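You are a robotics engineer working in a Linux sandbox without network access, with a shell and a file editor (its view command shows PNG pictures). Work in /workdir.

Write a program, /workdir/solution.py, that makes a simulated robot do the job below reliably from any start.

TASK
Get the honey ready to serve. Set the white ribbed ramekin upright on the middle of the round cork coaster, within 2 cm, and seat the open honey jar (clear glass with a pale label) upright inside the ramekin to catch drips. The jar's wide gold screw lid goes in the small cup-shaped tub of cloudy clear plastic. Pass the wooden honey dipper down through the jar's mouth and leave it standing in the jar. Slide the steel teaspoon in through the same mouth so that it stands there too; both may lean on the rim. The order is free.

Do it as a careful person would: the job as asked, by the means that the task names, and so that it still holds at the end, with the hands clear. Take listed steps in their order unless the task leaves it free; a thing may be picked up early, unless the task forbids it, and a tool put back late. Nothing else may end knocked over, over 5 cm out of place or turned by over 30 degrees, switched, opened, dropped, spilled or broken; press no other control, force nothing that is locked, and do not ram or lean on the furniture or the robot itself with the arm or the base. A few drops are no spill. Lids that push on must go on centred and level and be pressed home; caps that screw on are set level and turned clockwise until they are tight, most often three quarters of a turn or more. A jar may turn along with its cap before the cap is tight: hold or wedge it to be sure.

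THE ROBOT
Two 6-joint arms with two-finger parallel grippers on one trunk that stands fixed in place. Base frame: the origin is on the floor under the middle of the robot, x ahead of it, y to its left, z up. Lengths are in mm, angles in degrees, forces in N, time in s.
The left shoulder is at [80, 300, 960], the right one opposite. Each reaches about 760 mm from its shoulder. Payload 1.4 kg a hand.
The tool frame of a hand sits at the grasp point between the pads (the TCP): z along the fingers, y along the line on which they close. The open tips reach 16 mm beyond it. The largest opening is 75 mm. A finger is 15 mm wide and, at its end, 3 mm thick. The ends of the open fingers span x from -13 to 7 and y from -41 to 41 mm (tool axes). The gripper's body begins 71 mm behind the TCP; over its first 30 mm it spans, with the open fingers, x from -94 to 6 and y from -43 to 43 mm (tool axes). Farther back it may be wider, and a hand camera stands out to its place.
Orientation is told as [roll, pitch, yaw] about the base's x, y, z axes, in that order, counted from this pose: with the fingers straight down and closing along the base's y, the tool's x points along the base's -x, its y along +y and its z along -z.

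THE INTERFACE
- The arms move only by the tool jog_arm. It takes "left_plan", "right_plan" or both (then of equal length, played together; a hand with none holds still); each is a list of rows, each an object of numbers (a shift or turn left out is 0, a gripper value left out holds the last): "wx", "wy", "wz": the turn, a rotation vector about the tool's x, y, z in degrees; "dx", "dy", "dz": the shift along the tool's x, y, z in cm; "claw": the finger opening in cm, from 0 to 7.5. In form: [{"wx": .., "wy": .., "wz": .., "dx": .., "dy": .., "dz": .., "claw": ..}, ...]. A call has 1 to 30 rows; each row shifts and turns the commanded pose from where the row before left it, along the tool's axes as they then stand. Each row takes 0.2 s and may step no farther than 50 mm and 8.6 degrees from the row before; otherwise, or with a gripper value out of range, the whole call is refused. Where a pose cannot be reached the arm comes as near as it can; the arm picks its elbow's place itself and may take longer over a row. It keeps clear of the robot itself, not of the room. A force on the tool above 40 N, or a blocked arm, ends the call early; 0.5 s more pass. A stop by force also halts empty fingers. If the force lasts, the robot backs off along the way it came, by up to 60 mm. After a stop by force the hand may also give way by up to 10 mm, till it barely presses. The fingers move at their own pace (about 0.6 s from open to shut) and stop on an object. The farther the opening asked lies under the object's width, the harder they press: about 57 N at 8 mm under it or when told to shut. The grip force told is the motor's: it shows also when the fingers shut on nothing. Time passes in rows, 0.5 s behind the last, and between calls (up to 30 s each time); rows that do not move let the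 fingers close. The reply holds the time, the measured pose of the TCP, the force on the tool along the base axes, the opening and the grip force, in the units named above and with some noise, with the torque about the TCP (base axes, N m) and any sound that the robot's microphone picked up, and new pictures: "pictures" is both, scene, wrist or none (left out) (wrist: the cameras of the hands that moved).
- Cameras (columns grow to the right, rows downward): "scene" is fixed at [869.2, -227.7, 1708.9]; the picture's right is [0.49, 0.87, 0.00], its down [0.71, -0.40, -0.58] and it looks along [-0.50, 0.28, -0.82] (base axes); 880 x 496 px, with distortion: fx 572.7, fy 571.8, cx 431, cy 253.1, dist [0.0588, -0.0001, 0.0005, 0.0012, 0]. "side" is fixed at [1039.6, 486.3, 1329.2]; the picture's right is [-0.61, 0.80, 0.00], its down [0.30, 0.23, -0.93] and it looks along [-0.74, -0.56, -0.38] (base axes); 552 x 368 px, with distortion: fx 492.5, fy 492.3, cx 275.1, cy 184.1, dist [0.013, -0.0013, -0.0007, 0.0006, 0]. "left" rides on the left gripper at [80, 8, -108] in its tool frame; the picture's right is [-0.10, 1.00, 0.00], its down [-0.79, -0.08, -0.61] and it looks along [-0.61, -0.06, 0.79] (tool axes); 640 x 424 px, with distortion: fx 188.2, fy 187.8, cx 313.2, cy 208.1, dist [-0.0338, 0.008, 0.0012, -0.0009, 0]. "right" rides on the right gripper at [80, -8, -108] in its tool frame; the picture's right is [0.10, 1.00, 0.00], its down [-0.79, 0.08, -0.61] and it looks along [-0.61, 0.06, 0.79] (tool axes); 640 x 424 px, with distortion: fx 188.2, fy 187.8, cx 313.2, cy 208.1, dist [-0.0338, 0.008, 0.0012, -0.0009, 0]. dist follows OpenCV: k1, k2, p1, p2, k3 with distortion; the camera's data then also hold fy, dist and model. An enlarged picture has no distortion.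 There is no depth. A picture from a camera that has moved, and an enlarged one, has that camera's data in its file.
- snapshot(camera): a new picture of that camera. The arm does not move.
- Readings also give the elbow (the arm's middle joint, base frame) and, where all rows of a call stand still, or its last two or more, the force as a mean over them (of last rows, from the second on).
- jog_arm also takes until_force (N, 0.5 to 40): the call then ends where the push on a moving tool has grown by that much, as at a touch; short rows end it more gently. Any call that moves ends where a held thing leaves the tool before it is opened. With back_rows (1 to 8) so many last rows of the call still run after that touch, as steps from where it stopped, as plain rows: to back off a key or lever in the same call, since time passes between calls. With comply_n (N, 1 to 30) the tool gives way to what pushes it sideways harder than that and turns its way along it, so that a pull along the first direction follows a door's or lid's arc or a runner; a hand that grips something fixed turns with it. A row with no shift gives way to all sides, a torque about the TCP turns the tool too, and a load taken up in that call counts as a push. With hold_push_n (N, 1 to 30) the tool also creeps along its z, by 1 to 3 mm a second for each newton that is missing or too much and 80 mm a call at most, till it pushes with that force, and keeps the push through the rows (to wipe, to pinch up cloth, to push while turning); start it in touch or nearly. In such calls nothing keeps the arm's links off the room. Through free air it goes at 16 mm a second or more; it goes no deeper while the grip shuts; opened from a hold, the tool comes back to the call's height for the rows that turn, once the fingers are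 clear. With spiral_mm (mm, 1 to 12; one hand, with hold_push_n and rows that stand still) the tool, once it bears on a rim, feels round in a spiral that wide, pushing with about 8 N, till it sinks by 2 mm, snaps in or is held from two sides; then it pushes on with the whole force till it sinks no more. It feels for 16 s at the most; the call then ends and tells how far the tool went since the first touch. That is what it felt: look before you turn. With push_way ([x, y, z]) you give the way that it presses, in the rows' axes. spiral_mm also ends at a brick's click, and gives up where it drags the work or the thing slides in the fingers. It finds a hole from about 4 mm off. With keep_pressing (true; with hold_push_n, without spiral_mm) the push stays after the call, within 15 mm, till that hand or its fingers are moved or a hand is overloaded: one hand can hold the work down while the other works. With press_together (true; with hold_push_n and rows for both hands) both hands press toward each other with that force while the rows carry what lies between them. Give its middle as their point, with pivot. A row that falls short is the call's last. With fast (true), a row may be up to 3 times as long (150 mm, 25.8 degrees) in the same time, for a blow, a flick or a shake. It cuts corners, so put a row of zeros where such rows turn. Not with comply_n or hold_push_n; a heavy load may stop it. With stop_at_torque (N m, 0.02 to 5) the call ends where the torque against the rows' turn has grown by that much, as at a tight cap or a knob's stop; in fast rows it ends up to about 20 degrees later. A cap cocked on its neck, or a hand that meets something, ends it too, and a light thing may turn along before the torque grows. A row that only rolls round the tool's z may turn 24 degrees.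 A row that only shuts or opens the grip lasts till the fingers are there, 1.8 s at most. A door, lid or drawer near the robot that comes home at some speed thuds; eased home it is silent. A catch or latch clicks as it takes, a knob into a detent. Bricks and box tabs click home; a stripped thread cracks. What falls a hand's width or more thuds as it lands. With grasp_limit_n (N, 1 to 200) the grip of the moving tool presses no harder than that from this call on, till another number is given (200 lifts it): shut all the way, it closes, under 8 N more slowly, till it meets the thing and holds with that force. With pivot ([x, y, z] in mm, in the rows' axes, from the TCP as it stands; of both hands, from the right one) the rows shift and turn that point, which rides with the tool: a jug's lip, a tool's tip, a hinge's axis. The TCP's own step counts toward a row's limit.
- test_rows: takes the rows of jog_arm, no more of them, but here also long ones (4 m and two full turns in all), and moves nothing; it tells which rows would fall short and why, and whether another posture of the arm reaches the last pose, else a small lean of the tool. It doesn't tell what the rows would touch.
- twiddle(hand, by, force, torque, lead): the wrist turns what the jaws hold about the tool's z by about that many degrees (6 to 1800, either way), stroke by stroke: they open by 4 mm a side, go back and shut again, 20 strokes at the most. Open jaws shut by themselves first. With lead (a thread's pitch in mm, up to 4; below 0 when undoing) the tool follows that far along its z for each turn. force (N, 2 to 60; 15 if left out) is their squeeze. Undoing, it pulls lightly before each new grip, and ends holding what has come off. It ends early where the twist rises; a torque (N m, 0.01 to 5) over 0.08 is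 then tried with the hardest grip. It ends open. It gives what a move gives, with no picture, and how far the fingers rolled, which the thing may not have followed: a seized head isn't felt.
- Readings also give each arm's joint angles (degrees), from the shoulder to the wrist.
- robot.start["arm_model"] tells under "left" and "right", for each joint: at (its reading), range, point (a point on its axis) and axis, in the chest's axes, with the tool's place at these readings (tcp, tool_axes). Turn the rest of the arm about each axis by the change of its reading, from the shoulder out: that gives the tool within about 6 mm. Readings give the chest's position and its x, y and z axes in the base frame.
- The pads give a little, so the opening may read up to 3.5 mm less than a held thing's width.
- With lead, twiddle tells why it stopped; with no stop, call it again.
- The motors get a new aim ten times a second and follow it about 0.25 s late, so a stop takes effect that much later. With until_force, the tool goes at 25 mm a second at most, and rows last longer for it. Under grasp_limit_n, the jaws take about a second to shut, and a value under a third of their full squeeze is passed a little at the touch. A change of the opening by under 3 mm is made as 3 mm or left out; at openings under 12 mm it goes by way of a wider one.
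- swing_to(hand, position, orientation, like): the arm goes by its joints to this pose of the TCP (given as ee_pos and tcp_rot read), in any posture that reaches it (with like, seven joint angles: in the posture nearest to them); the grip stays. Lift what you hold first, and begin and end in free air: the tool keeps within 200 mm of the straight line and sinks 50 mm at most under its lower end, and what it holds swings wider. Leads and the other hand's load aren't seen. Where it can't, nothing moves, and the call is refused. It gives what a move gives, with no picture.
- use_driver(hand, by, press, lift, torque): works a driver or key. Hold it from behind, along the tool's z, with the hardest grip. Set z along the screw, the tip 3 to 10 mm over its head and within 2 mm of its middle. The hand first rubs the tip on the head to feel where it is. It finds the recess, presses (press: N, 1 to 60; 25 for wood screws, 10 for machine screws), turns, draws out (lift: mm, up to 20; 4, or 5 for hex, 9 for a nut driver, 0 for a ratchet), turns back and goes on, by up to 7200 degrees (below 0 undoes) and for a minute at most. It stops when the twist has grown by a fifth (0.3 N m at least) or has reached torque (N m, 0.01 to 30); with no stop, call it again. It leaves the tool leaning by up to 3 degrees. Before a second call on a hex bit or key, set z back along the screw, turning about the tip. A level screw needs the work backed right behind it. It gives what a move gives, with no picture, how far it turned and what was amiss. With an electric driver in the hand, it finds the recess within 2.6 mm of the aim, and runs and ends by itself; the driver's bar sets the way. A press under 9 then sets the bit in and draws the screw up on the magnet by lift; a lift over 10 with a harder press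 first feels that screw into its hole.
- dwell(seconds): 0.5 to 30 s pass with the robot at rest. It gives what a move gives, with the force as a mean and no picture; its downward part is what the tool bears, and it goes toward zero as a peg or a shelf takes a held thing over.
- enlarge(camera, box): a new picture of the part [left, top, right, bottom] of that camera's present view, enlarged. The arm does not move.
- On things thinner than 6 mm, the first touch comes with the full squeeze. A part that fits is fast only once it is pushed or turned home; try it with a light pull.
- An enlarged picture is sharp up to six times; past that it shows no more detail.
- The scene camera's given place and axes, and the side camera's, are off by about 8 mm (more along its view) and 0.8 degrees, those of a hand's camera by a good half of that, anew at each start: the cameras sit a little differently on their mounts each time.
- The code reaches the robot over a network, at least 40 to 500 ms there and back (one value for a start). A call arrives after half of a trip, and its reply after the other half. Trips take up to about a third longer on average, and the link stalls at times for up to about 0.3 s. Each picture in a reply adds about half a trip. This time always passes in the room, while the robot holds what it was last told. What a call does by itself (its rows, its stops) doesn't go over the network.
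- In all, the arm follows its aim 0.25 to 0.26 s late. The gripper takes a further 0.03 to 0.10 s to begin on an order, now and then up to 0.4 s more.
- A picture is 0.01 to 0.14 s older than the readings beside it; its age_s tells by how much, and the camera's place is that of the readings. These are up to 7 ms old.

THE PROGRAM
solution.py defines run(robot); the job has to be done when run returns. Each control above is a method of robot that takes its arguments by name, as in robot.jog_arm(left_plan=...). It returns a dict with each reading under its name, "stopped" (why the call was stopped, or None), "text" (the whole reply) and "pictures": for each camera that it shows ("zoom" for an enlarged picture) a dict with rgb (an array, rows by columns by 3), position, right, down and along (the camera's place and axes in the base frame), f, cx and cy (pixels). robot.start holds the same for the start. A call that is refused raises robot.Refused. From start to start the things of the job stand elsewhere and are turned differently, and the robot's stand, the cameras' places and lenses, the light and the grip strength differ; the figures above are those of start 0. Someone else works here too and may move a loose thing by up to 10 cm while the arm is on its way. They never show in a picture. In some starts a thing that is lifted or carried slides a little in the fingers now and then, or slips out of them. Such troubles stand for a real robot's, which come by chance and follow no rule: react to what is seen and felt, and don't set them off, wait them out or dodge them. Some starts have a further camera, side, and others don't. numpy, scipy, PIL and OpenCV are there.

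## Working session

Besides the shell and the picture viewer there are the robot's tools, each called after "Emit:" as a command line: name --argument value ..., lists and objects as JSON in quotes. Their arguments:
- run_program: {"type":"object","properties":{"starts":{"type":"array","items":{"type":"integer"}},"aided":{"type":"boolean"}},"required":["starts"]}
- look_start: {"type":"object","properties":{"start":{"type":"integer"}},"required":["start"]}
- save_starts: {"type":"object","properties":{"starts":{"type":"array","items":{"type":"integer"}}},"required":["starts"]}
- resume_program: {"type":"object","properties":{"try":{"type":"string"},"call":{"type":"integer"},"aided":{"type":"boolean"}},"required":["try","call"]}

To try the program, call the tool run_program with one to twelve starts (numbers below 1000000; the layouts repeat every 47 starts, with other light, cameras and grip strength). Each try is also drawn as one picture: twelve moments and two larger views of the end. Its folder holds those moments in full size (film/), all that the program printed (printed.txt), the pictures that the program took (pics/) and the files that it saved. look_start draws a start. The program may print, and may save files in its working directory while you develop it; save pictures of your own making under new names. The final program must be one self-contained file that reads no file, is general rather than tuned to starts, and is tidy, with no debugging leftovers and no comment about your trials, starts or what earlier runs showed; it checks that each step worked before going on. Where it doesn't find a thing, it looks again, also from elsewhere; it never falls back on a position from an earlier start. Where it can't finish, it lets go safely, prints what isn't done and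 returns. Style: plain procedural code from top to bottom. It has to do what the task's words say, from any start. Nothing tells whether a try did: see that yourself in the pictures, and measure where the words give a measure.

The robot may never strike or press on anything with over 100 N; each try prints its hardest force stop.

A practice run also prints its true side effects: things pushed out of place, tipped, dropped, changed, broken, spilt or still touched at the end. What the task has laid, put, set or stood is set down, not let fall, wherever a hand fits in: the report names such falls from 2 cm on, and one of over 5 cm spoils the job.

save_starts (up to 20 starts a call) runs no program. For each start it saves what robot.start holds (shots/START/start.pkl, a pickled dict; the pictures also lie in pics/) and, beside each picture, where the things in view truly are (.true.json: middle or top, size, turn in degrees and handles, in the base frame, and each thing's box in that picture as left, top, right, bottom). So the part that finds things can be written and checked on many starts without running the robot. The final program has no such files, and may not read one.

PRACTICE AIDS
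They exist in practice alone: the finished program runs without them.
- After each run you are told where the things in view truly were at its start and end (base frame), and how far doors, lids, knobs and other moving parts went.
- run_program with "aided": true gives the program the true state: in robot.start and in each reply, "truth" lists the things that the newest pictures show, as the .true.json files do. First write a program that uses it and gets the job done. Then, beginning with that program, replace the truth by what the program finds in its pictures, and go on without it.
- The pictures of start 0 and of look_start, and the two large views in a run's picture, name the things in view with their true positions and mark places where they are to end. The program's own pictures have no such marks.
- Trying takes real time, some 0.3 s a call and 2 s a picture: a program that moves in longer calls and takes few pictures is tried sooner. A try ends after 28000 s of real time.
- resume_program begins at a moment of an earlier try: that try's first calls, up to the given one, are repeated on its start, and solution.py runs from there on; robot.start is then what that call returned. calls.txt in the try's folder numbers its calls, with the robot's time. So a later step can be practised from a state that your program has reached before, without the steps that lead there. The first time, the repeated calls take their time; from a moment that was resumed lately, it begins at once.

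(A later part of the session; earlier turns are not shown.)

```bash
cd /workdir && wc -l src/*.py && cat src/a_geometry.py src/b_shapes.py src/c_vision.py
```

```text
  133 src/a_geometry.py
   85 src/b_shapes.py
  151 src/c_vision.py
   80 src/d_room.py
  137 src/e_motion.py
  132 src/f_seeing.py
  204 src/g_finding.py
  136 src/h_planning.py
  229 src/i_handling.py
   98 src/j_job.py
 1385 total
"""Serve the honey: ramekin on the coaster, jar in the ramekin, lid in the tub, dipper and spoon in the jar.

Lengths are in mm and angles in degrees. A pose is a 4 x 4 matrix in the base frame; most functions also take
stacks of poses. A thing's own z is its axis: up from the foot of a round thing, toward the head of a utensil.
"""
from types import SimpleNamespace

import cv2
import numpy as np
from scipy.optimize import least_squares
from scipy.spatial import ConvexHull
from scipy.spatial.transform import Rotation

# ---------------------------------------------------------------- geometry

X, Y, Z = 0, 1, 2
UP = np.array([0.0, 0.0, 1.0])
COUNTER = 900.0
SIDE = {'left': 1, 'right': -1}
UPPER_ARM, FOREARM, WRIST_LINK, ELBOW_BEND = 264.0, 252.3, 73.9, 13.75
WRIST = np.array([-43.3, 0.0, -166.6])  # in the tool frame
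JOINT_LOW = np.array([-148.0, -88, 26, -88, -88, -118])
JOINT_HIGH = np.array([148.0, 118, 175, 88, 88, 118])


def shift(x, y=None, z=None):
    """Pose that shifts by a vector, or by three components."""
    v = np.asarray(x, float) if y is None else np.stack(np.broadcast_arrays(x, y, z), -1)
    pose = np.broadcast_to(np.eye(4), v.shape[:-1] + (4, 4)).copy()
    pose[..., :3, 3] = v
    return pose


def spin(axis, angle):
    """Pose that turns about x, y or z."""
    a = np.radians(angle)
    i, j = (axis + 1) % 3, (axis + 2) % 3
    pose = shift(np.zeros(np.shape(a) + (3,)))
    pose[..., i, i] = pose[..., j, j] = np.cos(a)
    pose[..., j, i], pose[..., i, j] = np.sin(a), -np.sin(a)
    return pose


def twist(v):
    """Pose from a shift (three numbers) and a rotation vector (three more)."""
    v = np.asarray(v, float)
    pose = shift(v[..., :3])
    pose[..., :3, :3] = Rotation.from_rotvec(np.radians(v[..., 3:]).reshape(-1, 3)).as_matrix().reshape(pose[..., :3, :3].shape)
    return pose


def untwist(pose):
    """The six numbers that twist() turns into this pose."""
    turn = Rotation.from_matrix(pose[..., :3, :3].reshape(-1, 3, 3)).as_rotvec(degrees=True)
    return np.concatenate([pose[..., :3, 3], turn.reshape(pose.shape[:-2] + (3,))], -1)


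def inverse(pose):
    out = pose.copy()
    out[..., :3, :3] = np.swapaxes(pose[..., :3, :3], -1, -2)
    out[..., :3, 3] = -np.einsum('...ji,...j->...i', pose[..., :3, :3], pose[..., :3, 3])
    return out


def apply(pose, points):
    """Points (n x 3) carried by a pose."""
    return points @ np.swapaxes(pose[..., :3, :3], -1, -2) + pose[..., None, :3, 3]


def length(v):
    return np.linalg.norm(v, axis=-1)


def shoulder(hand):
    return np.array([60.0, 300.0 * SIDE[hand], 960.0])


def links(hand, q):
    """Poses of shoulder, elbow, forearm end, wrist and tool for the joint angles q."""
    q = np.moveaxis(np.asarray(q, float), -1, 0)
    base = shift(shoulder(hand)) @ spin(Z, q[0]) @ shift(20, 0, 0)
    elbow = base @ spin(Y, q[1]) @ shift(0, 0, UPPER_ARM)
    fore = elbow @ spin(Y, q[2] - ELBOW_BEND) @ shift(0, 0, FOREARM)
    wrist = fore @ spin(Y, q[3] + ELBOW_BEND) @ shift(0, 0, WRIST_LINK)
    return base, elbow, fore, wrist, wrist @ spin(X, -q[4]) @ spin(Z, q[5]) @ shift(-WRIST)


def tool_pose(hand, q):
    return links(hand, q)[-1]


def joint_angles(hand, pose):
    """Base yaw, shoulder, elbow, wrist pitch, wrist yaw and roll for a tool pose; if it is too far, for one short of it."""
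    x, z = pose[..., :3, X], pose[..., :3, Z]
    w = pose[..., :3, 3] + pose[..., :3, :3] @ WRIST - shoulder(hand)
    yaw = np.arctan2(w[..., 1], w[..., 0])
    c, s = np.cos(yaw), np.sin(yaw)
    sway = np.arcsin(np.clip(z[..., 1] * c - z[..., 0] * s, -1, 1))
    pitch = np.arctan2(z[..., 0] * c + z[..., 1] * s, z[..., 2]) % (2 * np.pi)
    out = length(w[..., :2]) - 20 - WRIST_LINK * np.sin(pitch)
    up = w[..., 2] - WRIST_LINK * np.cos(pitch)
    cosine = (out ** 2 + up ** 2 - UPPER_ARM ** 2 - FOREARM ** 2) / (2 * UPPER_ARM * FOREARM)
    bend = np.maximum(np.arccos(np.clip(cosine, -1, 1)), np.radians(JOINT_LOW[2] - ELBOW_BEND))
    lean = np.arctan2(out, up) - np.arctan2(FOREARM * np.sin(bend), UPPER_ARM + FOREARM * np.cos(bend))
    level_x = np.stack([np.cos(pitch) * c, np.cos(pitch) * s, -np.sin(pitch)], -1)
    roll = np.arctan2((x * np.cross(z, level_x)).sum(-1), (x * level_x).sum(-1))
    q = np.degrees(np.stack([yaw, lean, bend, pitch - lean - bend, sway, roll], -1))
    return q + [0, 0, ELBOW_BEND, -ELBOW_BEND, 0, 0]


def joint_room(q):
    """Degrees left to the nearest joint limit; near a straight elbow, half the millimetres of reach that are left."""
    now, most = (np.cos(np.radians(elbow - ELBOW_BEND) / 2) for elbow in (q[..., 2], JOINT_LOW[2]))
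    return np.minimum(np.minimum(q - JOINT_LOW, JOINT_HIGH - q).min(-1), (most - now) * (UPPER_ARM + FOREARM) / 2)


def read_pose(reply, hand):
    pose = shift(reply[hand + '_ee_pos'])
    pose[:3, :3] = Rotation.from_euler('xyz', reply[hand + '_tcp_rot'], degrees=True).as_matrix()
    return pose @ spin(Y, 180)


def hand_pose(yaw, tilt):
    """Orientation of a hand whose fingers lean from straight down toward the heading yaw, camera below."""
    return spin(Z, yaw) @ spin(Y, 180 - np.asarray(tilt))


def heading(v):
    return np.degrees(np.arctan2(v[..., 1], v[..., 0]))


def angle_between(a, b):
    return np.degrees(np.arctan2(length(np.cross(a, b)), (a * b).sum(-1)))


# ---------------------------------------------------------------- what the things look like

# Round things: walls as (radius, height), and edges that run round as (radius, height, the part that shows).
NEAR, FAR, BOTH = (-90, 90), (90, 270), (-180, 180)
WALLS = {
    'coaster': [(50, 0), (50, 6)],
    'lid': [(30, 1), (30, 12)],
    'ramekin': [(43, 4), (43, 34), (44.7, 38), (44.7, 43)],
    'jar': [(35, 6), (35, 62), (34, 66), (28.5, 78), (26.7, 84), (26.7, 95)],
    'tub': [(32.8, 3), (37.4, 70)],
    'dipper': [(3.5, -70), (4.5, -63), (4, -30), (3.5, 20), (4.1, 27), (7.6, 34), (10.6, 40), (12, 50), (10.7, 60),
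               (7.5, 66), (5.8, 70)],
    'spoon': [(2.9, -70), (4.2, -66), (4, -55), (3.2, -30), (1.9, 0), (1.8, 20), (3.2, 25), (9.5, 30), (13, 37),
              (14.7, 46), (13.1, 55), (9.7, 63), (6.2, 68), (3, 70)],
}
RINGS = {
    'coaster': [(50, 0.3, NEAR), (50, 6, FAR)],
    'lid': [(30, 0.5, NEAR), (29.2, 13.3, FAR), (23.5, 13.5, BOTH)],
    'ramekin': [(42, 1.5, NEAR), (39.2, 45, NEAR), (43.3, 44.8, FAR), (38.3, 44.5, FAR)],
    'jar': [(34.2, 2.5, NEAR), (25, 95.5, BOTH), (27.5, 81.5, NEAR), (26.5, 90, NEAR), (35, 56.5, NEAR)],
    'tub': [(32.5, 0.5, NEAR), (37.6, 71, BOTH), (37.7, 56.5, BOTH)],
}
SPOON_ARCH = [4.2, 4.4, 5.3, 1.3, -4.7, -7.4, -5.8, -4.2, -3, -2.5, -3, -3.7, -4.2, -4.2]  # x at the points of WALLS
UTENSILS = ('dipper', 'spoon')
INTO = {'ramekin': 'coaster', 'jar': 'ramekin', 'lid': 'tub', 'dipper': 'jar', 'spoon': 'jar'}
LOOK = {'coaster': 'warm', 'lid': 'warm', 'ramekin': 'pale', 'jar': 'pale', 'tub': 'pale', 'dipper': 'warm', 'spoon': 'steel'}
HEIGHT = {'coaster': 6, 'lid': 14, 'ramekin': 46, 'jar': 96, 'tub': 72, 'dipper': 0, 'spoon': 0}
RADIUS = {name: max(r for r, _ in wall) for name, wall in WALLS.items()}
FLOOR = {'coaster': 6, 'ramekin': 8, 'jar': 4, 'tub': 4}  # where a thing inside or on top comes to rest
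LYING = {'dipper': shift(0, 0, 8.3) @ spin(Y, 86.7), 'spoon': shift(0, 0, 7) @ spin(Y, 90)}


def beneath(name):
    """The things that bear a thing at its destination."""
    return [INTO[name], *beneath(INTO[name])] if name in INTO else []


def on_counter(name, x, y, yaw=0.0):
    """Pose of a thing at rest on the counter."""
    return shift(x, y, COUNTER) @ spin(Z, yaw) @ LYING.get(name, np.eye(4))


def middle(name, pose):
    return pose[..., :3, 3] + pose[..., :3, Z] * HEIGHT[name] / 2


def at_rest(name, pose):
    """The pose at rest on the counter that is nearest to this one."""
    return on_counter(name, *middle(name, pose)[:2], heading(pose[:3, Z]) * (name in UTENSILS))


def rise_of(name, pose):
    return (middle(name, pose) - middle(name, at_rest(name, pose)))[2]


def outline(name, distance):
    """Points on a thing's visible edges and their directions, for an eye that far out along the thing's x."""
    radius, height = np.array(WALLS[name], float).T
    z = np.arange(height[0] + 1.5, height[-1], 3.5)
    points, ways = [], []
    for side in (-1, 1):
        line = []
        for at in (z, z + 0.5):
            r = np.interp(at, height, radius)
            x = np.interp(at, height, SPOON_ARCH) if name == 'spoon' else r * np.minimum(r / distance, 0.9)
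            line.append(np.stack([x, side * (r if name == 'spoon' else np.sqrt(r * r - x * x)), at], -1))
        points.append(line[0])
        ways.append(2 * (line[1] - line[0]))
    for r, at, (first, last) in RINGS.get(name, []):
        a = np.radians(np.arange(first + 5, last, 10))
        points.append(np.stack([r * np.cos(a), r * np.sin(a), at + 0 * a], -1))
        ways.append(np.stack([-np.sin(a), np.cos(a), 0 * a], -1))
    return np.concatenate(points), np.concatenate(ways)


def finger_outline():
    """Points and directions along the open fingers' edges as the hand's own camera sees them."""
    edge = np.array([(-19, 37.5, -0.3), (-15, 37.5, 5), (-4.5, 37.5, 15.7), (6, 37.5, 15.9), (6, 40, 16), (6, 45.2, -11.5), (6, 51.4, -27)])
    along = np.array([0, 3, 10, 17, 20, 30, 35])
    line = np.stack([np.interp(np.arange(36), along, column) for column in edge.T], -1)
    line = np.stack([line, line * [1, -1, 1]])
    ways = (line[:, 1:] - line[:, :-1]).reshape(-1, 3)
    return (line[:, 1:] + line[:, :-1]).reshape(-1, 3) / 2, ways / length(ways)[:, None]


# ---------------------------------------------------------------- matching shapes to pictures

RANDOM = np.random.default_rng(0)


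def edge_field(grey):
    """Edge direction (as a doubled angle) times its strength relative to the surroundings."""
    grey = cv2.GaussianBlur(grey, (0, 0), 1.0)
    gx, gy = cv2.Sobel(grey, cv2.CV_32F, 1, 0), cv2.Sobel(grey, cv2.CV_32F, 0, 1)
    energy = gx * gx + gy * gy + 1e-3
    noise = np.quantile(energy[::3, ::3], 0.3) + 0.3
    weight = 1 / np.sqrt(energy * (cv2.GaussianBlur(energy, (0, 0), 5) + 8 * noise))
    return np.dstack([(gx * gx - gy * gy) * weight, 2 * gx * gy * weight]).astype(np.float32)


def make_view(picture, pose, target):
    """An undistorted picture of the target point from this camera pose, with maps (0 to 1) of what it shows."""
    scale = picture['f'] / length(target - pose[:3, 3])  # pixels for a millimetre
    rgb = picture['rgb'].astype(np.float32)
    some = rgb[::4, ::4].reshape(-1, 3)
    white = np.median(some[some.sum(1) >= np.quantile(some.sum(1), 0.75)], axis=0)
    tint = cv2.GaussianBlur(rgb / (white + 1), (0, 0), 1.0)
    red, green, blue = cv2.split(tint)
    warm = np.clip(np.minimum(red - blue, 3 * (red - green) + 0.15) / (red + 0.15) / 0.2, 0, 1)
    pale = np.clip(1.3 - np.ptp(tint, axis=2) / (tint.max(2) + 0.15) / 0.17, 0, 1)
    wide, narrow = (np.ones((2 * int(mm * scale + 0.5) + 1,) * 2, np.uint8) for mm in (16, 1.5))
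    odd = np.maximum(cv2.morphologyEx(np.minimum(green, 1), cv2.MORPH_BLACKHAT, wide) - 0.05,
                     cv2.morphologyEx(green, cv2.MORPH_GRADIENT, narrow))
    lens = np.array([[picture['f'], 0, picture['cx']], [0, picture['f'], picture['cy']], [0, 0, 1]])
    return {'pose': pose, 'lens': lens, 'scale': scale, 'rgb': rgb, 'edges': {}, 'warm': warm, 'pale': pale,
            'steel': np.clip((odd - 0.06) / 0.1, 0, 1) * np.minimum(2 * pale, 1),
            'bare': np.clip((green - 0.5) / 0.2, 0, 1) * pale, 'clear': np.ones_like(green)}


def pixels(view, poses, points):
    """Where points, given in the frames of these poses, lie in the picture."""
    camera = (view['lens'] @ (inverse(view['pose']) @ poses)[..., :3, :]).astype(np.float32)
    p = camera[..., :3] @ np.asarray(points, np.float32).T + camera[..., 3:]
    depth = np.maximum(p[..., 2, :], 1)
    return p[..., 0, :] / depth, p[..., 1, :] / depth


def sample(image, u, v):
    rows = (-1, max(u.shape))
    return cv2.remap(image, u.reshape(rows), v.reshape(rows), cv2.INTER_LINEAR).reshape(u.shape + image.shape[2:])


def share(view, kind, poses, points):
    """Mean of one of the view's maps over these points."""
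    return sample(view[kind], *pixels(view, poses, points)).mean(-1)


def edges(view, warm, blur):
    """The view's edge field, for warm or for pale things, blurred by that many millimetres."""
    key = (warm, round(2 * blur * view['scale']) / 2)
    if key not in view['edges']:
        if key[1] == 0:
            view['edges'][key] = edge_field(view['rgb'][..., 2] + 0 if warm else view['rgb'].mean(2))
        else:
            view['edges'][key] = cv2.GaussianBlur(edges(view, warm, 0), (0, 0), key[1])
    return view['edges'][key]


def edge_match(view, poses, points, ways, field):
    """Mean strength of the picture's edges along the given ones, as far as these are not hidden."""
    u, v = pixels(view, poses, points)
    du, dv = pixels(view, poses, points + ways)
    du, dv = du - u, dv - v
    found, seen = sample(field, u, v), sample(view['clear'], u, v)
    along = (found[..., 0] * (dv * dv - du * du) - found[..., 1] * 2 * du * dv) / (du * du + dv * dv + 1e-6)
    return (np.tanh(1.5 * along) * seen).sum(-1) / np.maximum(seen.sum(-1), 0.6 * len(points))


def match(view, name, poses, blur=0.5):
    """How well the picture shows the thing at each of the poses (0 to 1); blur makes near misses count."""
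    eye = np.einsum('...ji,...j->...i', poses[..., :3, :3], view['pose'][:3, 3] - poses[..., :3, 3])
    if name != 'spoon':
        poses = poses @ spin(Z, heading(eye))
    points, ways = outline(name, np.mean(length(eye[..., :2])))
    centre = np.array([0, 0, HEIGHT[name] / 2])
    inside = pixels(view, poses, (points - centre) * [1, 0.55, 0.93] + centre)
    seen = sample(view['clear'], *inside)
    colour = (sample(view[LOOK[name]], *inside) * seen).sum(-1) / (seen.sum(-1) + 1e-6)
    return colour * edge_match(view, poses, points, ways, edges(view, LOOK[name] == 'warm', blur))


def suits(view, name, poses):
    """From 0 to 1: a lying utensil stands out from bare counter all round it; the counter shows through the tub."""
    if name == 'tub':
        return share(view, 'bare', poses, [[x, y, z] for x in (-20, 20) for y in (-20, 20) for z in (5, 35)])
    if name not in UTENSILS:
        return 1
    beside = [[3, side * y, z] for y, z in ((14, -62), (14, -48), (14, -25), (14, 0), (25, 46)) for side in (-1, 1)]
    beside += [[3, 0, -82], [-3, 0, 83]]
    around = share(view, 'bare', poses, beside) * (1 - 0.7 * share(view, LOOK[name], poses, beside))
    handle = share(view, LOOK[name], poses, [[3, 0, -64], [3, 0, -48], [1, 0, -30], [-2, 0, -12], [-4, 0, 8]])
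    head = np.minimum(*(share(view, LOOK[name], poses, [[-2, y, z] for z in (41, 48, 55)]) for y in (-7, 7)))
    return np.minimum(around / 0.8, 1) * handle * np.minimum(head / 0.8, 1)


def climb(score, spread, rounds=8, starts=1):
    """The numbers, of about the sizes in spread, that score best; sought by sampling ever closer round the best."""
    count, found = 20 * max(np.count_nonzero(spread > 0.01), 3) ** 2, []
    for _ in range(starts):
        best, shape = np.zeros(len(spread)), np.eye(len(spread))
        for blur in np.geomspace(2.0, 0.5, rounds):
            tries = best + RANDOM.standard_normal((count, len(spread))) @ shape.T
            top = tries[np.argsort(-score(tries * spread, blur))[:24]]
            steps = top - (best + top.mean(0)) / 2
            shape = np.linalg.cholesky(0.8 * steps.T @ steps / len(top) + 0.2 * shape @ shape.T)
            best = top[:8].mean(0)
        found.append(best * spread)
    return found[score(np.array(found), 0.5).argmax()]


def refine(views, name, pose, spread, rounds=8, starts=1, loyalty=0.0, about=None):
    """The pose near this one that fits the views best, and its score. Spread: mm and degrees along the axes of about."""
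    about, spread = shift(middle(name, pose)) if about is None else about, np.array(spread) + 1e-6

    def moved(v):
        return about @ twist(v) @ inverse(about) @ pose

    def score(v, blur):
        return sum(match(view, name, moved(v), blur) for view in views) - loyalty * length(v / spread) ** 2

    best = moved(climb(score, spread, rounds, starts))
    return best, max(match(view, name, best) for view in views)


def likely_places(view, name, low, high, count, rise=0.0):
    """The best distinct (pose, score) for a thing at rest between two corners, that high above the counter."""
    x, y = (a.ravel() for a in np.meshgrid(np.arange(low[0], high[0], 4.0), np.arange(low[1], high[1], 4.0)))
    poses = shift(UP * rise) @ on_counter(name, x, y)
    if name in UTENSILS:
        around = [[0, 20 * np.cos(a), 20 * np.sin(a)] for a in np.arange(8) * np.pi / 4]
        thin = share(view, LOOK[name], poses, [[-3, 0, 0]]) * share(view, 'bare', poses, around)
        keep = np.argsort(-thin)[:np.clip(len(x) // 10, 100, 1000)]
        poses = on_counter(name, x[keep], y[keep], np.arange(0, 360, 4.0)[:, None])
        fit = np.concatenate([suits(view, name, part) for part in np.array_split(poses, 15)])
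        poses = poses.reshape(-1, 4, 4)[np.argsort(-fit.ravel())[:3000]]
    parts = np.array_split(poses, len(poses) // 3000 + 1)
    score = np.concatenate([match(view, name, part, 1.8) * suits(view, name, part) for part in parts])
    places = []
    for _ in range(count):
        pose = poses[score.argmax()]
        score[(length(poses[:, :3, 3] - pose[:3, 3]) < 25) & (poses[:, :3, Z] @ pose[:3, Z] > 0.9)] = -1
        pose, fit = refine([view], name, pose, [2, 2, 0, 0, 0, 2 * (name in UTENSILS)], 6)
        places.append((pose, fit * suits(view, name, pose)))
    return sorted(places, key=lambda place: -place[1])
```

```bash
cd /workdir && cat src/d_room.py src/e_motion.py src/f_seeing.py
```

```text
# ---------------------------------------------------------------- keeping clear

# A hand is a set of balls (x, y, z, radius) in the tool frame; a thing is a set of cylinders (radius, from, to).
FINGER = np.array([(2, 1.5, 12, 4), (-5, 1.5, 12, 4), (1, 2.5, 2, 5), (-12, 2.5, 2, 5), (0, 4, -11, 6), (-20, 4, -11, 6),
                   (-2, 7, -26, 8), (-30, 7, -26, 8), (-5, 10, -42, 11), (-42, 8, -42, 10), (-6, 12, -58, 12), (-62, 10, -60, 11)])
BODY = np.array([(x, y, -82, 17) for x in (-10, -44, -78) for y in (-28, 0, 28)]
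                + [(-44, 0, -115, 31), (-44, 0, -150, 31), (-44, 0, -185, 38), (15, 0, -115, 14), (50, 0, -118, 14),
                   (91, -8, -124, 19), (91, 8, -124, 19)], float)
SOLIDS = {name: [(RADIUS[name], 0, HEIGHT[name])] for name in HEIGHT}
SOLIDS.update(jar=[(35, 0, 72), (28, 72, 96)], dipper=[(4.5, -70, 30), (12, 30, 70)], spoon=[(6, -70, 25), (13, 25, 70)])


def hand_balls(opening):
    finger = FINGER + [0, opening / 2, 0, 0]
    return np.concatenate([finger, finger * [1, -1, 1, 1], BODY])


def thing_balls(name, pose):
    """Balls along a thing's surface."""
    if name in UTENSILS:
        balls = np.array([(0, 0, z, 4 if z < 30 else 10) for z in range(-66, 61, 14)], float)
    else:
        balls = np.array([(r * np.cos(a), r * np.sin(a), z, 0) for r, low, high in SOLIDS[name]
                          for z in np.linspace(low, high, 2 + (high - low) // 40) for a in np.arange(12) * np.pi / 6])
    return np.concatenate([apply(pose, balls[:, :3]), balls[:, 3:]], 1)


def clearance(job, poses, balls, skip=()):
    """Least gap between balls carried by each pose and the things, or the counter, other than those to skip."""
    points = apply(poses.astype(np.float32), balls[:, :3].astype(np.float32))
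    gap = np.full(points.shape[:-1], 200.0) if 'counter' in skip else points[..., 2] - COUNTER
    for name, pose in job.places.items():
        if name not in skip:
            p = apply(inverse(pose).astype(np.float32), points.reshape(-1, 3)).reshape(points.shape)
            out = np.hypot(p[..., 0], p[..., 1])
            for r, low, high in SOLIDS[name]:
                a, b = out - r, np.abs(p[..., 2] - (low + high) / 2) - (high - low) / 2
                gap = np.minimum(gap, np.hypot(np.maximum(a, 0), np.maximum(b, 0)) + np.minimum(np.maximum(a, b), 0))
    return (gap - balls[:, 3]).min(-1)


def overhang(job, points):
    """How far points lie outside the part of the counter that is known from the things on it."""
    return (points[..., :2] @ job.known_counter[:, :2].T + job.known_counter[:, 2]).max(-1)


def fall_risk(job, poses, height):
    """The held thing is carried low, well inside the counter and not over other things."""
    below = middle(job.held, poses) * [1, 1, 0] + UP * COUNTER
    gap = clearance(job, shift(below), np.array([[0, 0, 5, 25.0]]), ('counter', job.held))
    return (height / 50) ** 2 + (np.maximum(overhang(job, below) + 50, 0) / 20) ** 2 + np.clip(20 - gap, 0, 40) / 20


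def route(job, hand, start, goal):
    """Waypoints (joint angles) between two postures: up and inward as far as it takes to stay clear."""
    balls, skip = hand_balls(job.reply[hand + '_width']), ('counter',)
    if job.held:
        balls, skip = np.concatenate([balls, thing_balls(job.held, job.in_hand)]), ('counter', job.held)

    def detours(q):
        pose = tool_pose(hand, q)
        inward = (shoulder(hand) - pose[:3, 3]) * [1, 1, 0]
        steps = [inward / length(inward) * a + UP * b for a in (0, -50, 35, 80, 150) for b in (0, 30, 60, 100, 150)]
        options = joint_angles(hand, shift(steps) @ pose)
        return np.concatenate([[q], options[1:][joint_room(options[1:]) > 2]])

    def cost(a, b, count):
        poses = tool_pose(hand, np.linspace(*np.broadcast_arrays(a, b), count))
        steps = length(np.diff(poses[..., :3, 3], axis=0))
        above = (apply(poses, balls[:, :3])[..., 2] - balls[:, 3]).min(-1) - COUNTER
        gap = np.minimum(clearance(job, poses, balls, skip), 2 * above)[1:]
        risk = fall_risk(job, poses[1:] @ job.in_hand, above[1:]) if job.held else 0
        return (steps * (1 + risk + np.maximum(40 - gap, 0) ** 2 / 100 + 200 * (gap < 3))).sum(0)

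    first, last = detours(start), detours(goal)
    total = cost(start, first, 10)[:, None] + cost(first[:, None], last, 22) + cost(last, goal, 10)
    i, j = np.unravel_index(total.argmin(), total.shape)
    return [first[i]] * int(i > 0) + [last[j]] * int(j > 0) + [goal]


# ---------------------------------------------------------------- moving the arms

FRICTION = np.array([0.12, 0.55, 0.3, 0.3, 0.2, 0.2])  # how far each joint trails its command
# Parked, an arm is out of the fixed cameras' way, and its own camera overlooks the counter.
PARKED = {hand: np.array([27.0 * side, -36, 95, 76, -43 * side, 82 * side]) for hand, side in SIDE.items()}


class Mishap(Exception):
    """A step did not go as planned."""


def posture(job, hand):
    """The arm's true joint angles, as far as they are known."""
    return joint_angles(hand, read_pose(job.reply, hand)) + job.joint_error[hand]


def tool(job, hand):
    return tool_pose(hand, posture(job, hand))


def restart_command(job, hand):
    """Takes the arm's command to lie where the arm is."""
    pose = read_pose(job.reply, hand)
    q = joint_angles(hand, pose)
    job.arm[hand] = SimpleNamespace(command=pose, aim=q, sent=q, lead=np.zeros(6), trim=np.zeros(6))


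def jog(job, hand, rows, **options):
    job.reply = job.robot.jog_arm(**{hand + '_plan': rows}, **options)
    off = untwist(inverse(job.arm[hand].command) @ read_pose(job.reply, hand))
    if job.reply['stopped'] or length(off[:3]) > 45 or length(off[3:]) > 10:
        restart_command(job, hand)
        raise Mishap(f"the {hand} arm stopped: {job.reply['stopped'] or 'it cannot follow'}")


def row_count(poses, step):
    """Rows that a finely sampled path needs at that many millimetres a row."""
    moves = untwist(inverse(poses[:-1]) @ poses[1:])
    return int(len(moves) * max(length(moves[:, :3]).max() / step, length(moves[:, 3:]).max() / (step / 5))) + 1


def drive(job, hand, path):
    """Plays a path of true joint angles, leading each joint by its friction."""
    arm = job.arm[hand]
    poses = [arm.command]
    for q in path - job.joint_error[hand]:
        arm.lead = np.clip(arm.lead + 3 * (q - arm.aim), -FRICTION, FRICTION)
        span = np.array([arm.sent, np.clip(q + arm.lead + arm.trim, JOINT_LOW, JOINT_HIGH)])
        poses.extend(tool_pose(hand, np.linspace(*span, row_count(tool_pose(hand, span), 38) + 1)[1:]))
        arm.aim, arm.sent = q, span[1]
    poses = np.array(poses)
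    steps = untwist(inverse(poses[:-1]) @ poses[1:]) / [10, 10, 10, 1, 1, 1]
    rows = [dict(zip(('dx', 'dy', 'dz', 'wx', 'wy', 'wz'), map(float, step))) for step in steps]
    for i in range(0, len(rows), 30):
        arm.command = poses[min(i + 30, len(rows))]
        jog(job, hand, rows[i:i + 30])


def swing(job, hand, goal):
    """Goes to a posture by a route that is clear of the things."""
    path = [job.arm[hand].aim + job.joint_error[hand]]
    for q in route(job, hand, path[0], goal):
        count = row_count(tool_pose(hand, np.linspace(path[-1], q, 20)), 30 if not job.held else 22 if job.held in UTENSILS else 15)
        path += [*np.linspace(path[-1], q, count + 1)[1:], q]
    drive(job, hand, np.array(path[1:]))


def glide(job, hand, goal, step=10):
    """Goes straight toward a tool pose, once."""
    arm = job.arm[hand]
    start = tool_pose(hand, arm.aim + job.joint_error[hand])
    move = untwist(inverse(start) @ goal)
    count = row_count(twist(np.linspace(0, move, 3)), step)
    path = joint_angles(hand, start @ twist(np.linspace(0, move, count + 1)[1:]))
    if joint_room(path).min() < -5:
        raise Mishap(f'the {hand} arm cannot reach there')
    drive(job, hand, path)


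def shortfall(job, hand, goal, point):
    """How far a point of the tool frame still is from where the goal pose puts it."""
    return (goal - tool(job, hand))[:3] @ [*point, 1]


def trim(job, hand, goal, point, gain):
    """Corrects the joints' commands for how far the tool, and above all one point of it, is from the goal."""
    q = posture(job, hand)
    back = inverse(tool_pose(hand, q) @ shift(point))
    effect, miss = untwist(back @ tool_pose(hand, q + np.eye(6)) @ shift(point)), untwist(back @ goal @ shift(point))
    arm = job.arm[hand]
    effect[((arm.sent <= JOINT_LOW) & (effect @ miss < 0)) | ((arm.sent >= JOINT_HIGH) & (effect @ miss > 0))] = 0
    arm.trim = np.clip(arm.trim + np.clip(gain * np.linalg.solve(effect @ effect.T + np.eye(6), effect @ miss), -1.2, 1.2), -4, 4)


def settle(job, hand, goal, within=1.5, point=(0, 0, 0), slack=4.0):
    """Goes straight to a tool pose, till a point of the tool is within so much sideways and the slack in height."""
    glide(job, hand, goal)
    for _ in range(8):
        miss = shortfall(job, hand, goal, point)
        if length(miss[:2]) < within and abs(miss[2]) < max(slack, within):
            return
        trim(job, hand, goal, point, 0.7)
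        glide(job, hand, goal)


def travel(job, hand, goal, within=4.0, point=(0, 0, 0)):
    swing(job, hand, joint_angles(hand, goal))
    settle(job, hand, goal, within, point)


def touch_down(job, hand, goal, point=(0, 0, 0), way=UP, lowest=-14, press=10):
    """Comes down toward a tool pose till something bears the hand. Returns how high above the pose it ends."""
    height, lag = -shortfall(job, hand, goal, point)[2], 0
    ahead = (tool_pose(hand, job.arm[hand].aim + job.joint_error[hand]) - goal)[2] @ [*point, 1] - height
    while lag < (4 if job.held and height < 5 else press) and height > lowest:  # pressing would push a held thing outward
        step = np.clip(height / 4, 4, 8)
        glide(job, hand, shift(way * (height - step) + UP * (ahead - lag)) @ goal, 4)
        sunk = height + shortfall(job, hand, goal, point)[2]
        height, lag = height - sunk, lag + step - sunk
        if sunk > 0.4 * step:
            trim(job, hand, shift(way * height) @ goal, point, 0.5)
    return height


def set_fingers(job, hand, opening, force=200):
    jog(job, hand, [{'claw': opening / 10}, {'dx': 0.0}], grasp_limit_n=force)
    return job.reply[hand + '_width']


def park(job, hand):
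    job.arm[hand].trim[:] = 0
    swing(job, hand, PARKED[hand])
    job.robot.swing_to(hand=hand, position=job.reply[hand + '_ee_pos'], orientation=job.reply[hand + '_tcp_rot'],
                       like=job.reply[hand + '_joint angles'])  # makes the command known again
    restart_command(job, hand)


# ---------------------------------------------------------------- cameras and their calibration

FINGERTIPS = np.array([0.0, 0.0, 10.0])


def stated_pose(picture):
    pose = shift(picture['position'])
    pose[:3, :3] = Rotation.from_matrix(np.array([picture['right'], picture['down'], picture['along']]).T).as_matrix()
    return pose


def camera_pose(job, camera, q=None):
    """Where a camera truly is, as far as that is known; a hand's camera for the joint readings q."""
    error = twist(job.camera_error[camera])
    if camera not in SIDE:
        return job.mount[camera] @ error
    q = posture(job, camera) if q is None else q + job.joint_error[camera]
    return tool_pose(camera, q) @ shift(FINGERTIPS) @ error @ shift(-FINGERTIPS) @ job.mount[camera]


def take_view(job, camera, points, box=None):
    """An enlarged picture round these points, with the arms masked out; None if they are out of the camera's view."""
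    whole = job.robot.start['pictures'][camera]
    size = np.array(whole['rgb'].shape[1::-1])
    if box is None:
        lens = np.array([[whole['f'], 0, whole['cx']], [0, whole['f'], whole['cy']], [0, 0, 1]])
        corners = np.clip(np.transpose(pixels({'lens': lens, 'pose': camera_pose(job, camera)}, np.eye(4), points)), 0, size)
        if np.ptp(corners, axis=0).min() < 12:
            return None
        half = np.maximum(np.ptp(corners, axis=0), size / 6) / 2
        centre = np.clip((corners.min(0) + corners.max(0)) / 2, half, size - half)
        box = [*(centre - half), *(centre + half)]
    picture = job.robot.enlarge(camera=camera, box=[int(v) for v in box])['pictures']['zoom']
    q = joint_angles(camera, stated_pose(picture) @ inverse(job.mount[camera])) if camera in SIDE else None
    view = make_view(picture, camera_pose(job, camera, q), np.mean(points, axis=0))
    view.update(camera=camera, q=q)
    for hand in SIDE:
        *joints, pose = links(hand, posture(job, hand))
        balls = hand_balls(job.reply[hand + '_width'])
        hide(view, apply(pose, balls[:, :3]), balls[:, 3], np.mean(points, axis=0))
        if hand != camera:
            for a, b in zip(joints, joints[1:]):
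                hide(view, np.linspace(a[:3, 3], b[:3, 3], 9), np.full(9, 42), np.mean(points, axis=0))
    return view


def hide(view, centres, radii, target):
    """Leaves out of the matching what lies behind these balls."""
    depth = (centres - view['pose'][:3, 3]) @ view['pose'][:3, Z]
    for u, v, z, r in zip(*pixels(view, np.eye(4), centres), depth, radii):
        if 2 * r < z < length(target - view['pose'][:3, 3]) + 30:
            cv2.circle(view['clear'], (int(u), int(v)), int(r * view['lens'][0, 0] / z), 0.0, -1)


def without(view, name, pose):
    """The view with all that this thing covers left out of the matching."""
    clear = view['clear'].copy()
    for r, low, high in SOLIDS[name]:
        rims = [((r + 2) * np.cos(a), (r + 2) * np.sin(a), z) for z in (low - 1, high + 1) for a in np.arange(12) * np.pi / 6]
        cv2.fillConvexPoly(clear, cv2.convexHull(np.transpose(pixels(view, pose, rims)).astype(np.int32)), 0.0)
    return {**view, 'clear': clear}


def surroundings(name, pose, margin):
    """Points that span a thing and a margin round it."""
    points = thing_balls(name, pose)[:, :3]
    return np.concatenate([points + margin * step for step in np.concatenate([np.eye(3), -np.eye(3)]) * [1, 1, 0.5]])


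def note_sighting(job, view, name, pose):
    """Keeps where a camera saw a thing at rest, for the calibration."""
    if name not in job.mark:
        job.mark[name] = len(job.marks)
        job.marks.append(middle(name, job.places[name]))
    seen = inverse(view['pose'])[:3] @ [*middle(name, pose), 1]
    job.sightings.append((view['camera'], view['q'], job.mark[name], seen))


def calibrate(job):
    """Fits the joints' and cameras' errors and the things' places to all sightings; the latest count the most."""
    cameras = list(job.mount)
    sizes = [[0.4, 0.4, 1.0, 0.5, 0.5, 0.5] if camera in SIDE else [8, 8, 14, 0.8, 0.8, 0.8] for camera in cameras]
    usual = [[*job.finger_shift[camera], 0, 0, 0] if camera in SIDE else [0] * 6 for camera in cameras]
    marks = np.array(job.marks)
    groups = []
    for camera in cameras:
        mine = [sighting[1:] for sighting in job.sightings if sighting[0] == camera]
        if mine:
            q, index, seen = (np.array(column) for column in zip(*mine))
            elsewhere = np.minimum(length(q - q[-1]) / 20, 1.5) if camera in SIDE else 0
            groups.append((camera, q, index, seen, 0.6 + elsewhere + 0.001 * length(seen)))

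    def misfit(v):
        job.joint_error = dict(zip(SIDE, v[:12].reshape(2, 6)))
        errors = v[12:12 + 6 * len(cameras)].reshape(-1, 6)
        job.camera_error = dict(zip(cameras, errors))
        marks[:, :2] = v[12 + 6 * len(cameras):].reshape(-1, 2)
        out = [v[:12] / 2.0, ((errors - usual) / sizes).ravel()]
        for camera, q, index, seen, size in groups:
            miss = apply(inverse(camera_pose(job, camera, q)), marks[index, None])[:, 0] - seen
            ray = seen / length(seen)[:, None]
            along = (miss * ray).sum(1, keepdims=True)
            miss = (miss - along * ray) / size[:, None] + ray * along / (0.025 * length(seen)[:, None])
            excess = (miss ** 2).sum(1, keepdims=True) / 4 + 1e-9
            out.append((miss * np.sqrt(np.log1p(excess) / excess)).ravel())  # a false sighting counts for little
        return np.concatenate(out)

    start = np.concatenate([*job.joint_error.values(), *job.camera_error.values(), marks[:, :2].ravel()])
    misfit(least_squares(misfit, start, x_scale='jac', ftol=1e-4, max_nfev=40).x)
    job.marks = list(marks)
    for name, index in job.mark.items():
        move = shift((marks[index] - middle(name, job.places[name])) * [1, 1, 0])
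        for thing in [name] + [other for other in job.done if name in beneath(other)]:
            job.places[thing] = move @ job.places[thing]


def measure_fingers(job, hand, views):
    """Finds how the hand's camera sits from where its open fingers show in several pictures."""
    lens = views[0]['lens']
    brightest = {'rgb': np.max([view['rgb'] for view in views], axis=0), 'f': lens[0, 0], 'cx': lens[0, 2], 'cy': lens[1, 2]}
    view, (points, ways) = make_view(brightest, job.mount[hand], FINGERTIPS), finger_outline()

    def score(offsets, blur):
        return edge_match(view, shift(offsets), points, ways, edges(view, False, 0.7 * blur))

    grid = np.stack(np.meshgrid(*[np.arange(-16, 17, 2.0)] * 3), -1).reshape(-1, 3)
    rough = grid[score(grid, 2).argmax()]
    offset = rough + climb(lambda v, blur: score(rough + v, blur), np.full(3, 2.0), 10)
    if score(offset, 0.5) > 0.7:
        job.finger_shift[hand] = -offset
```

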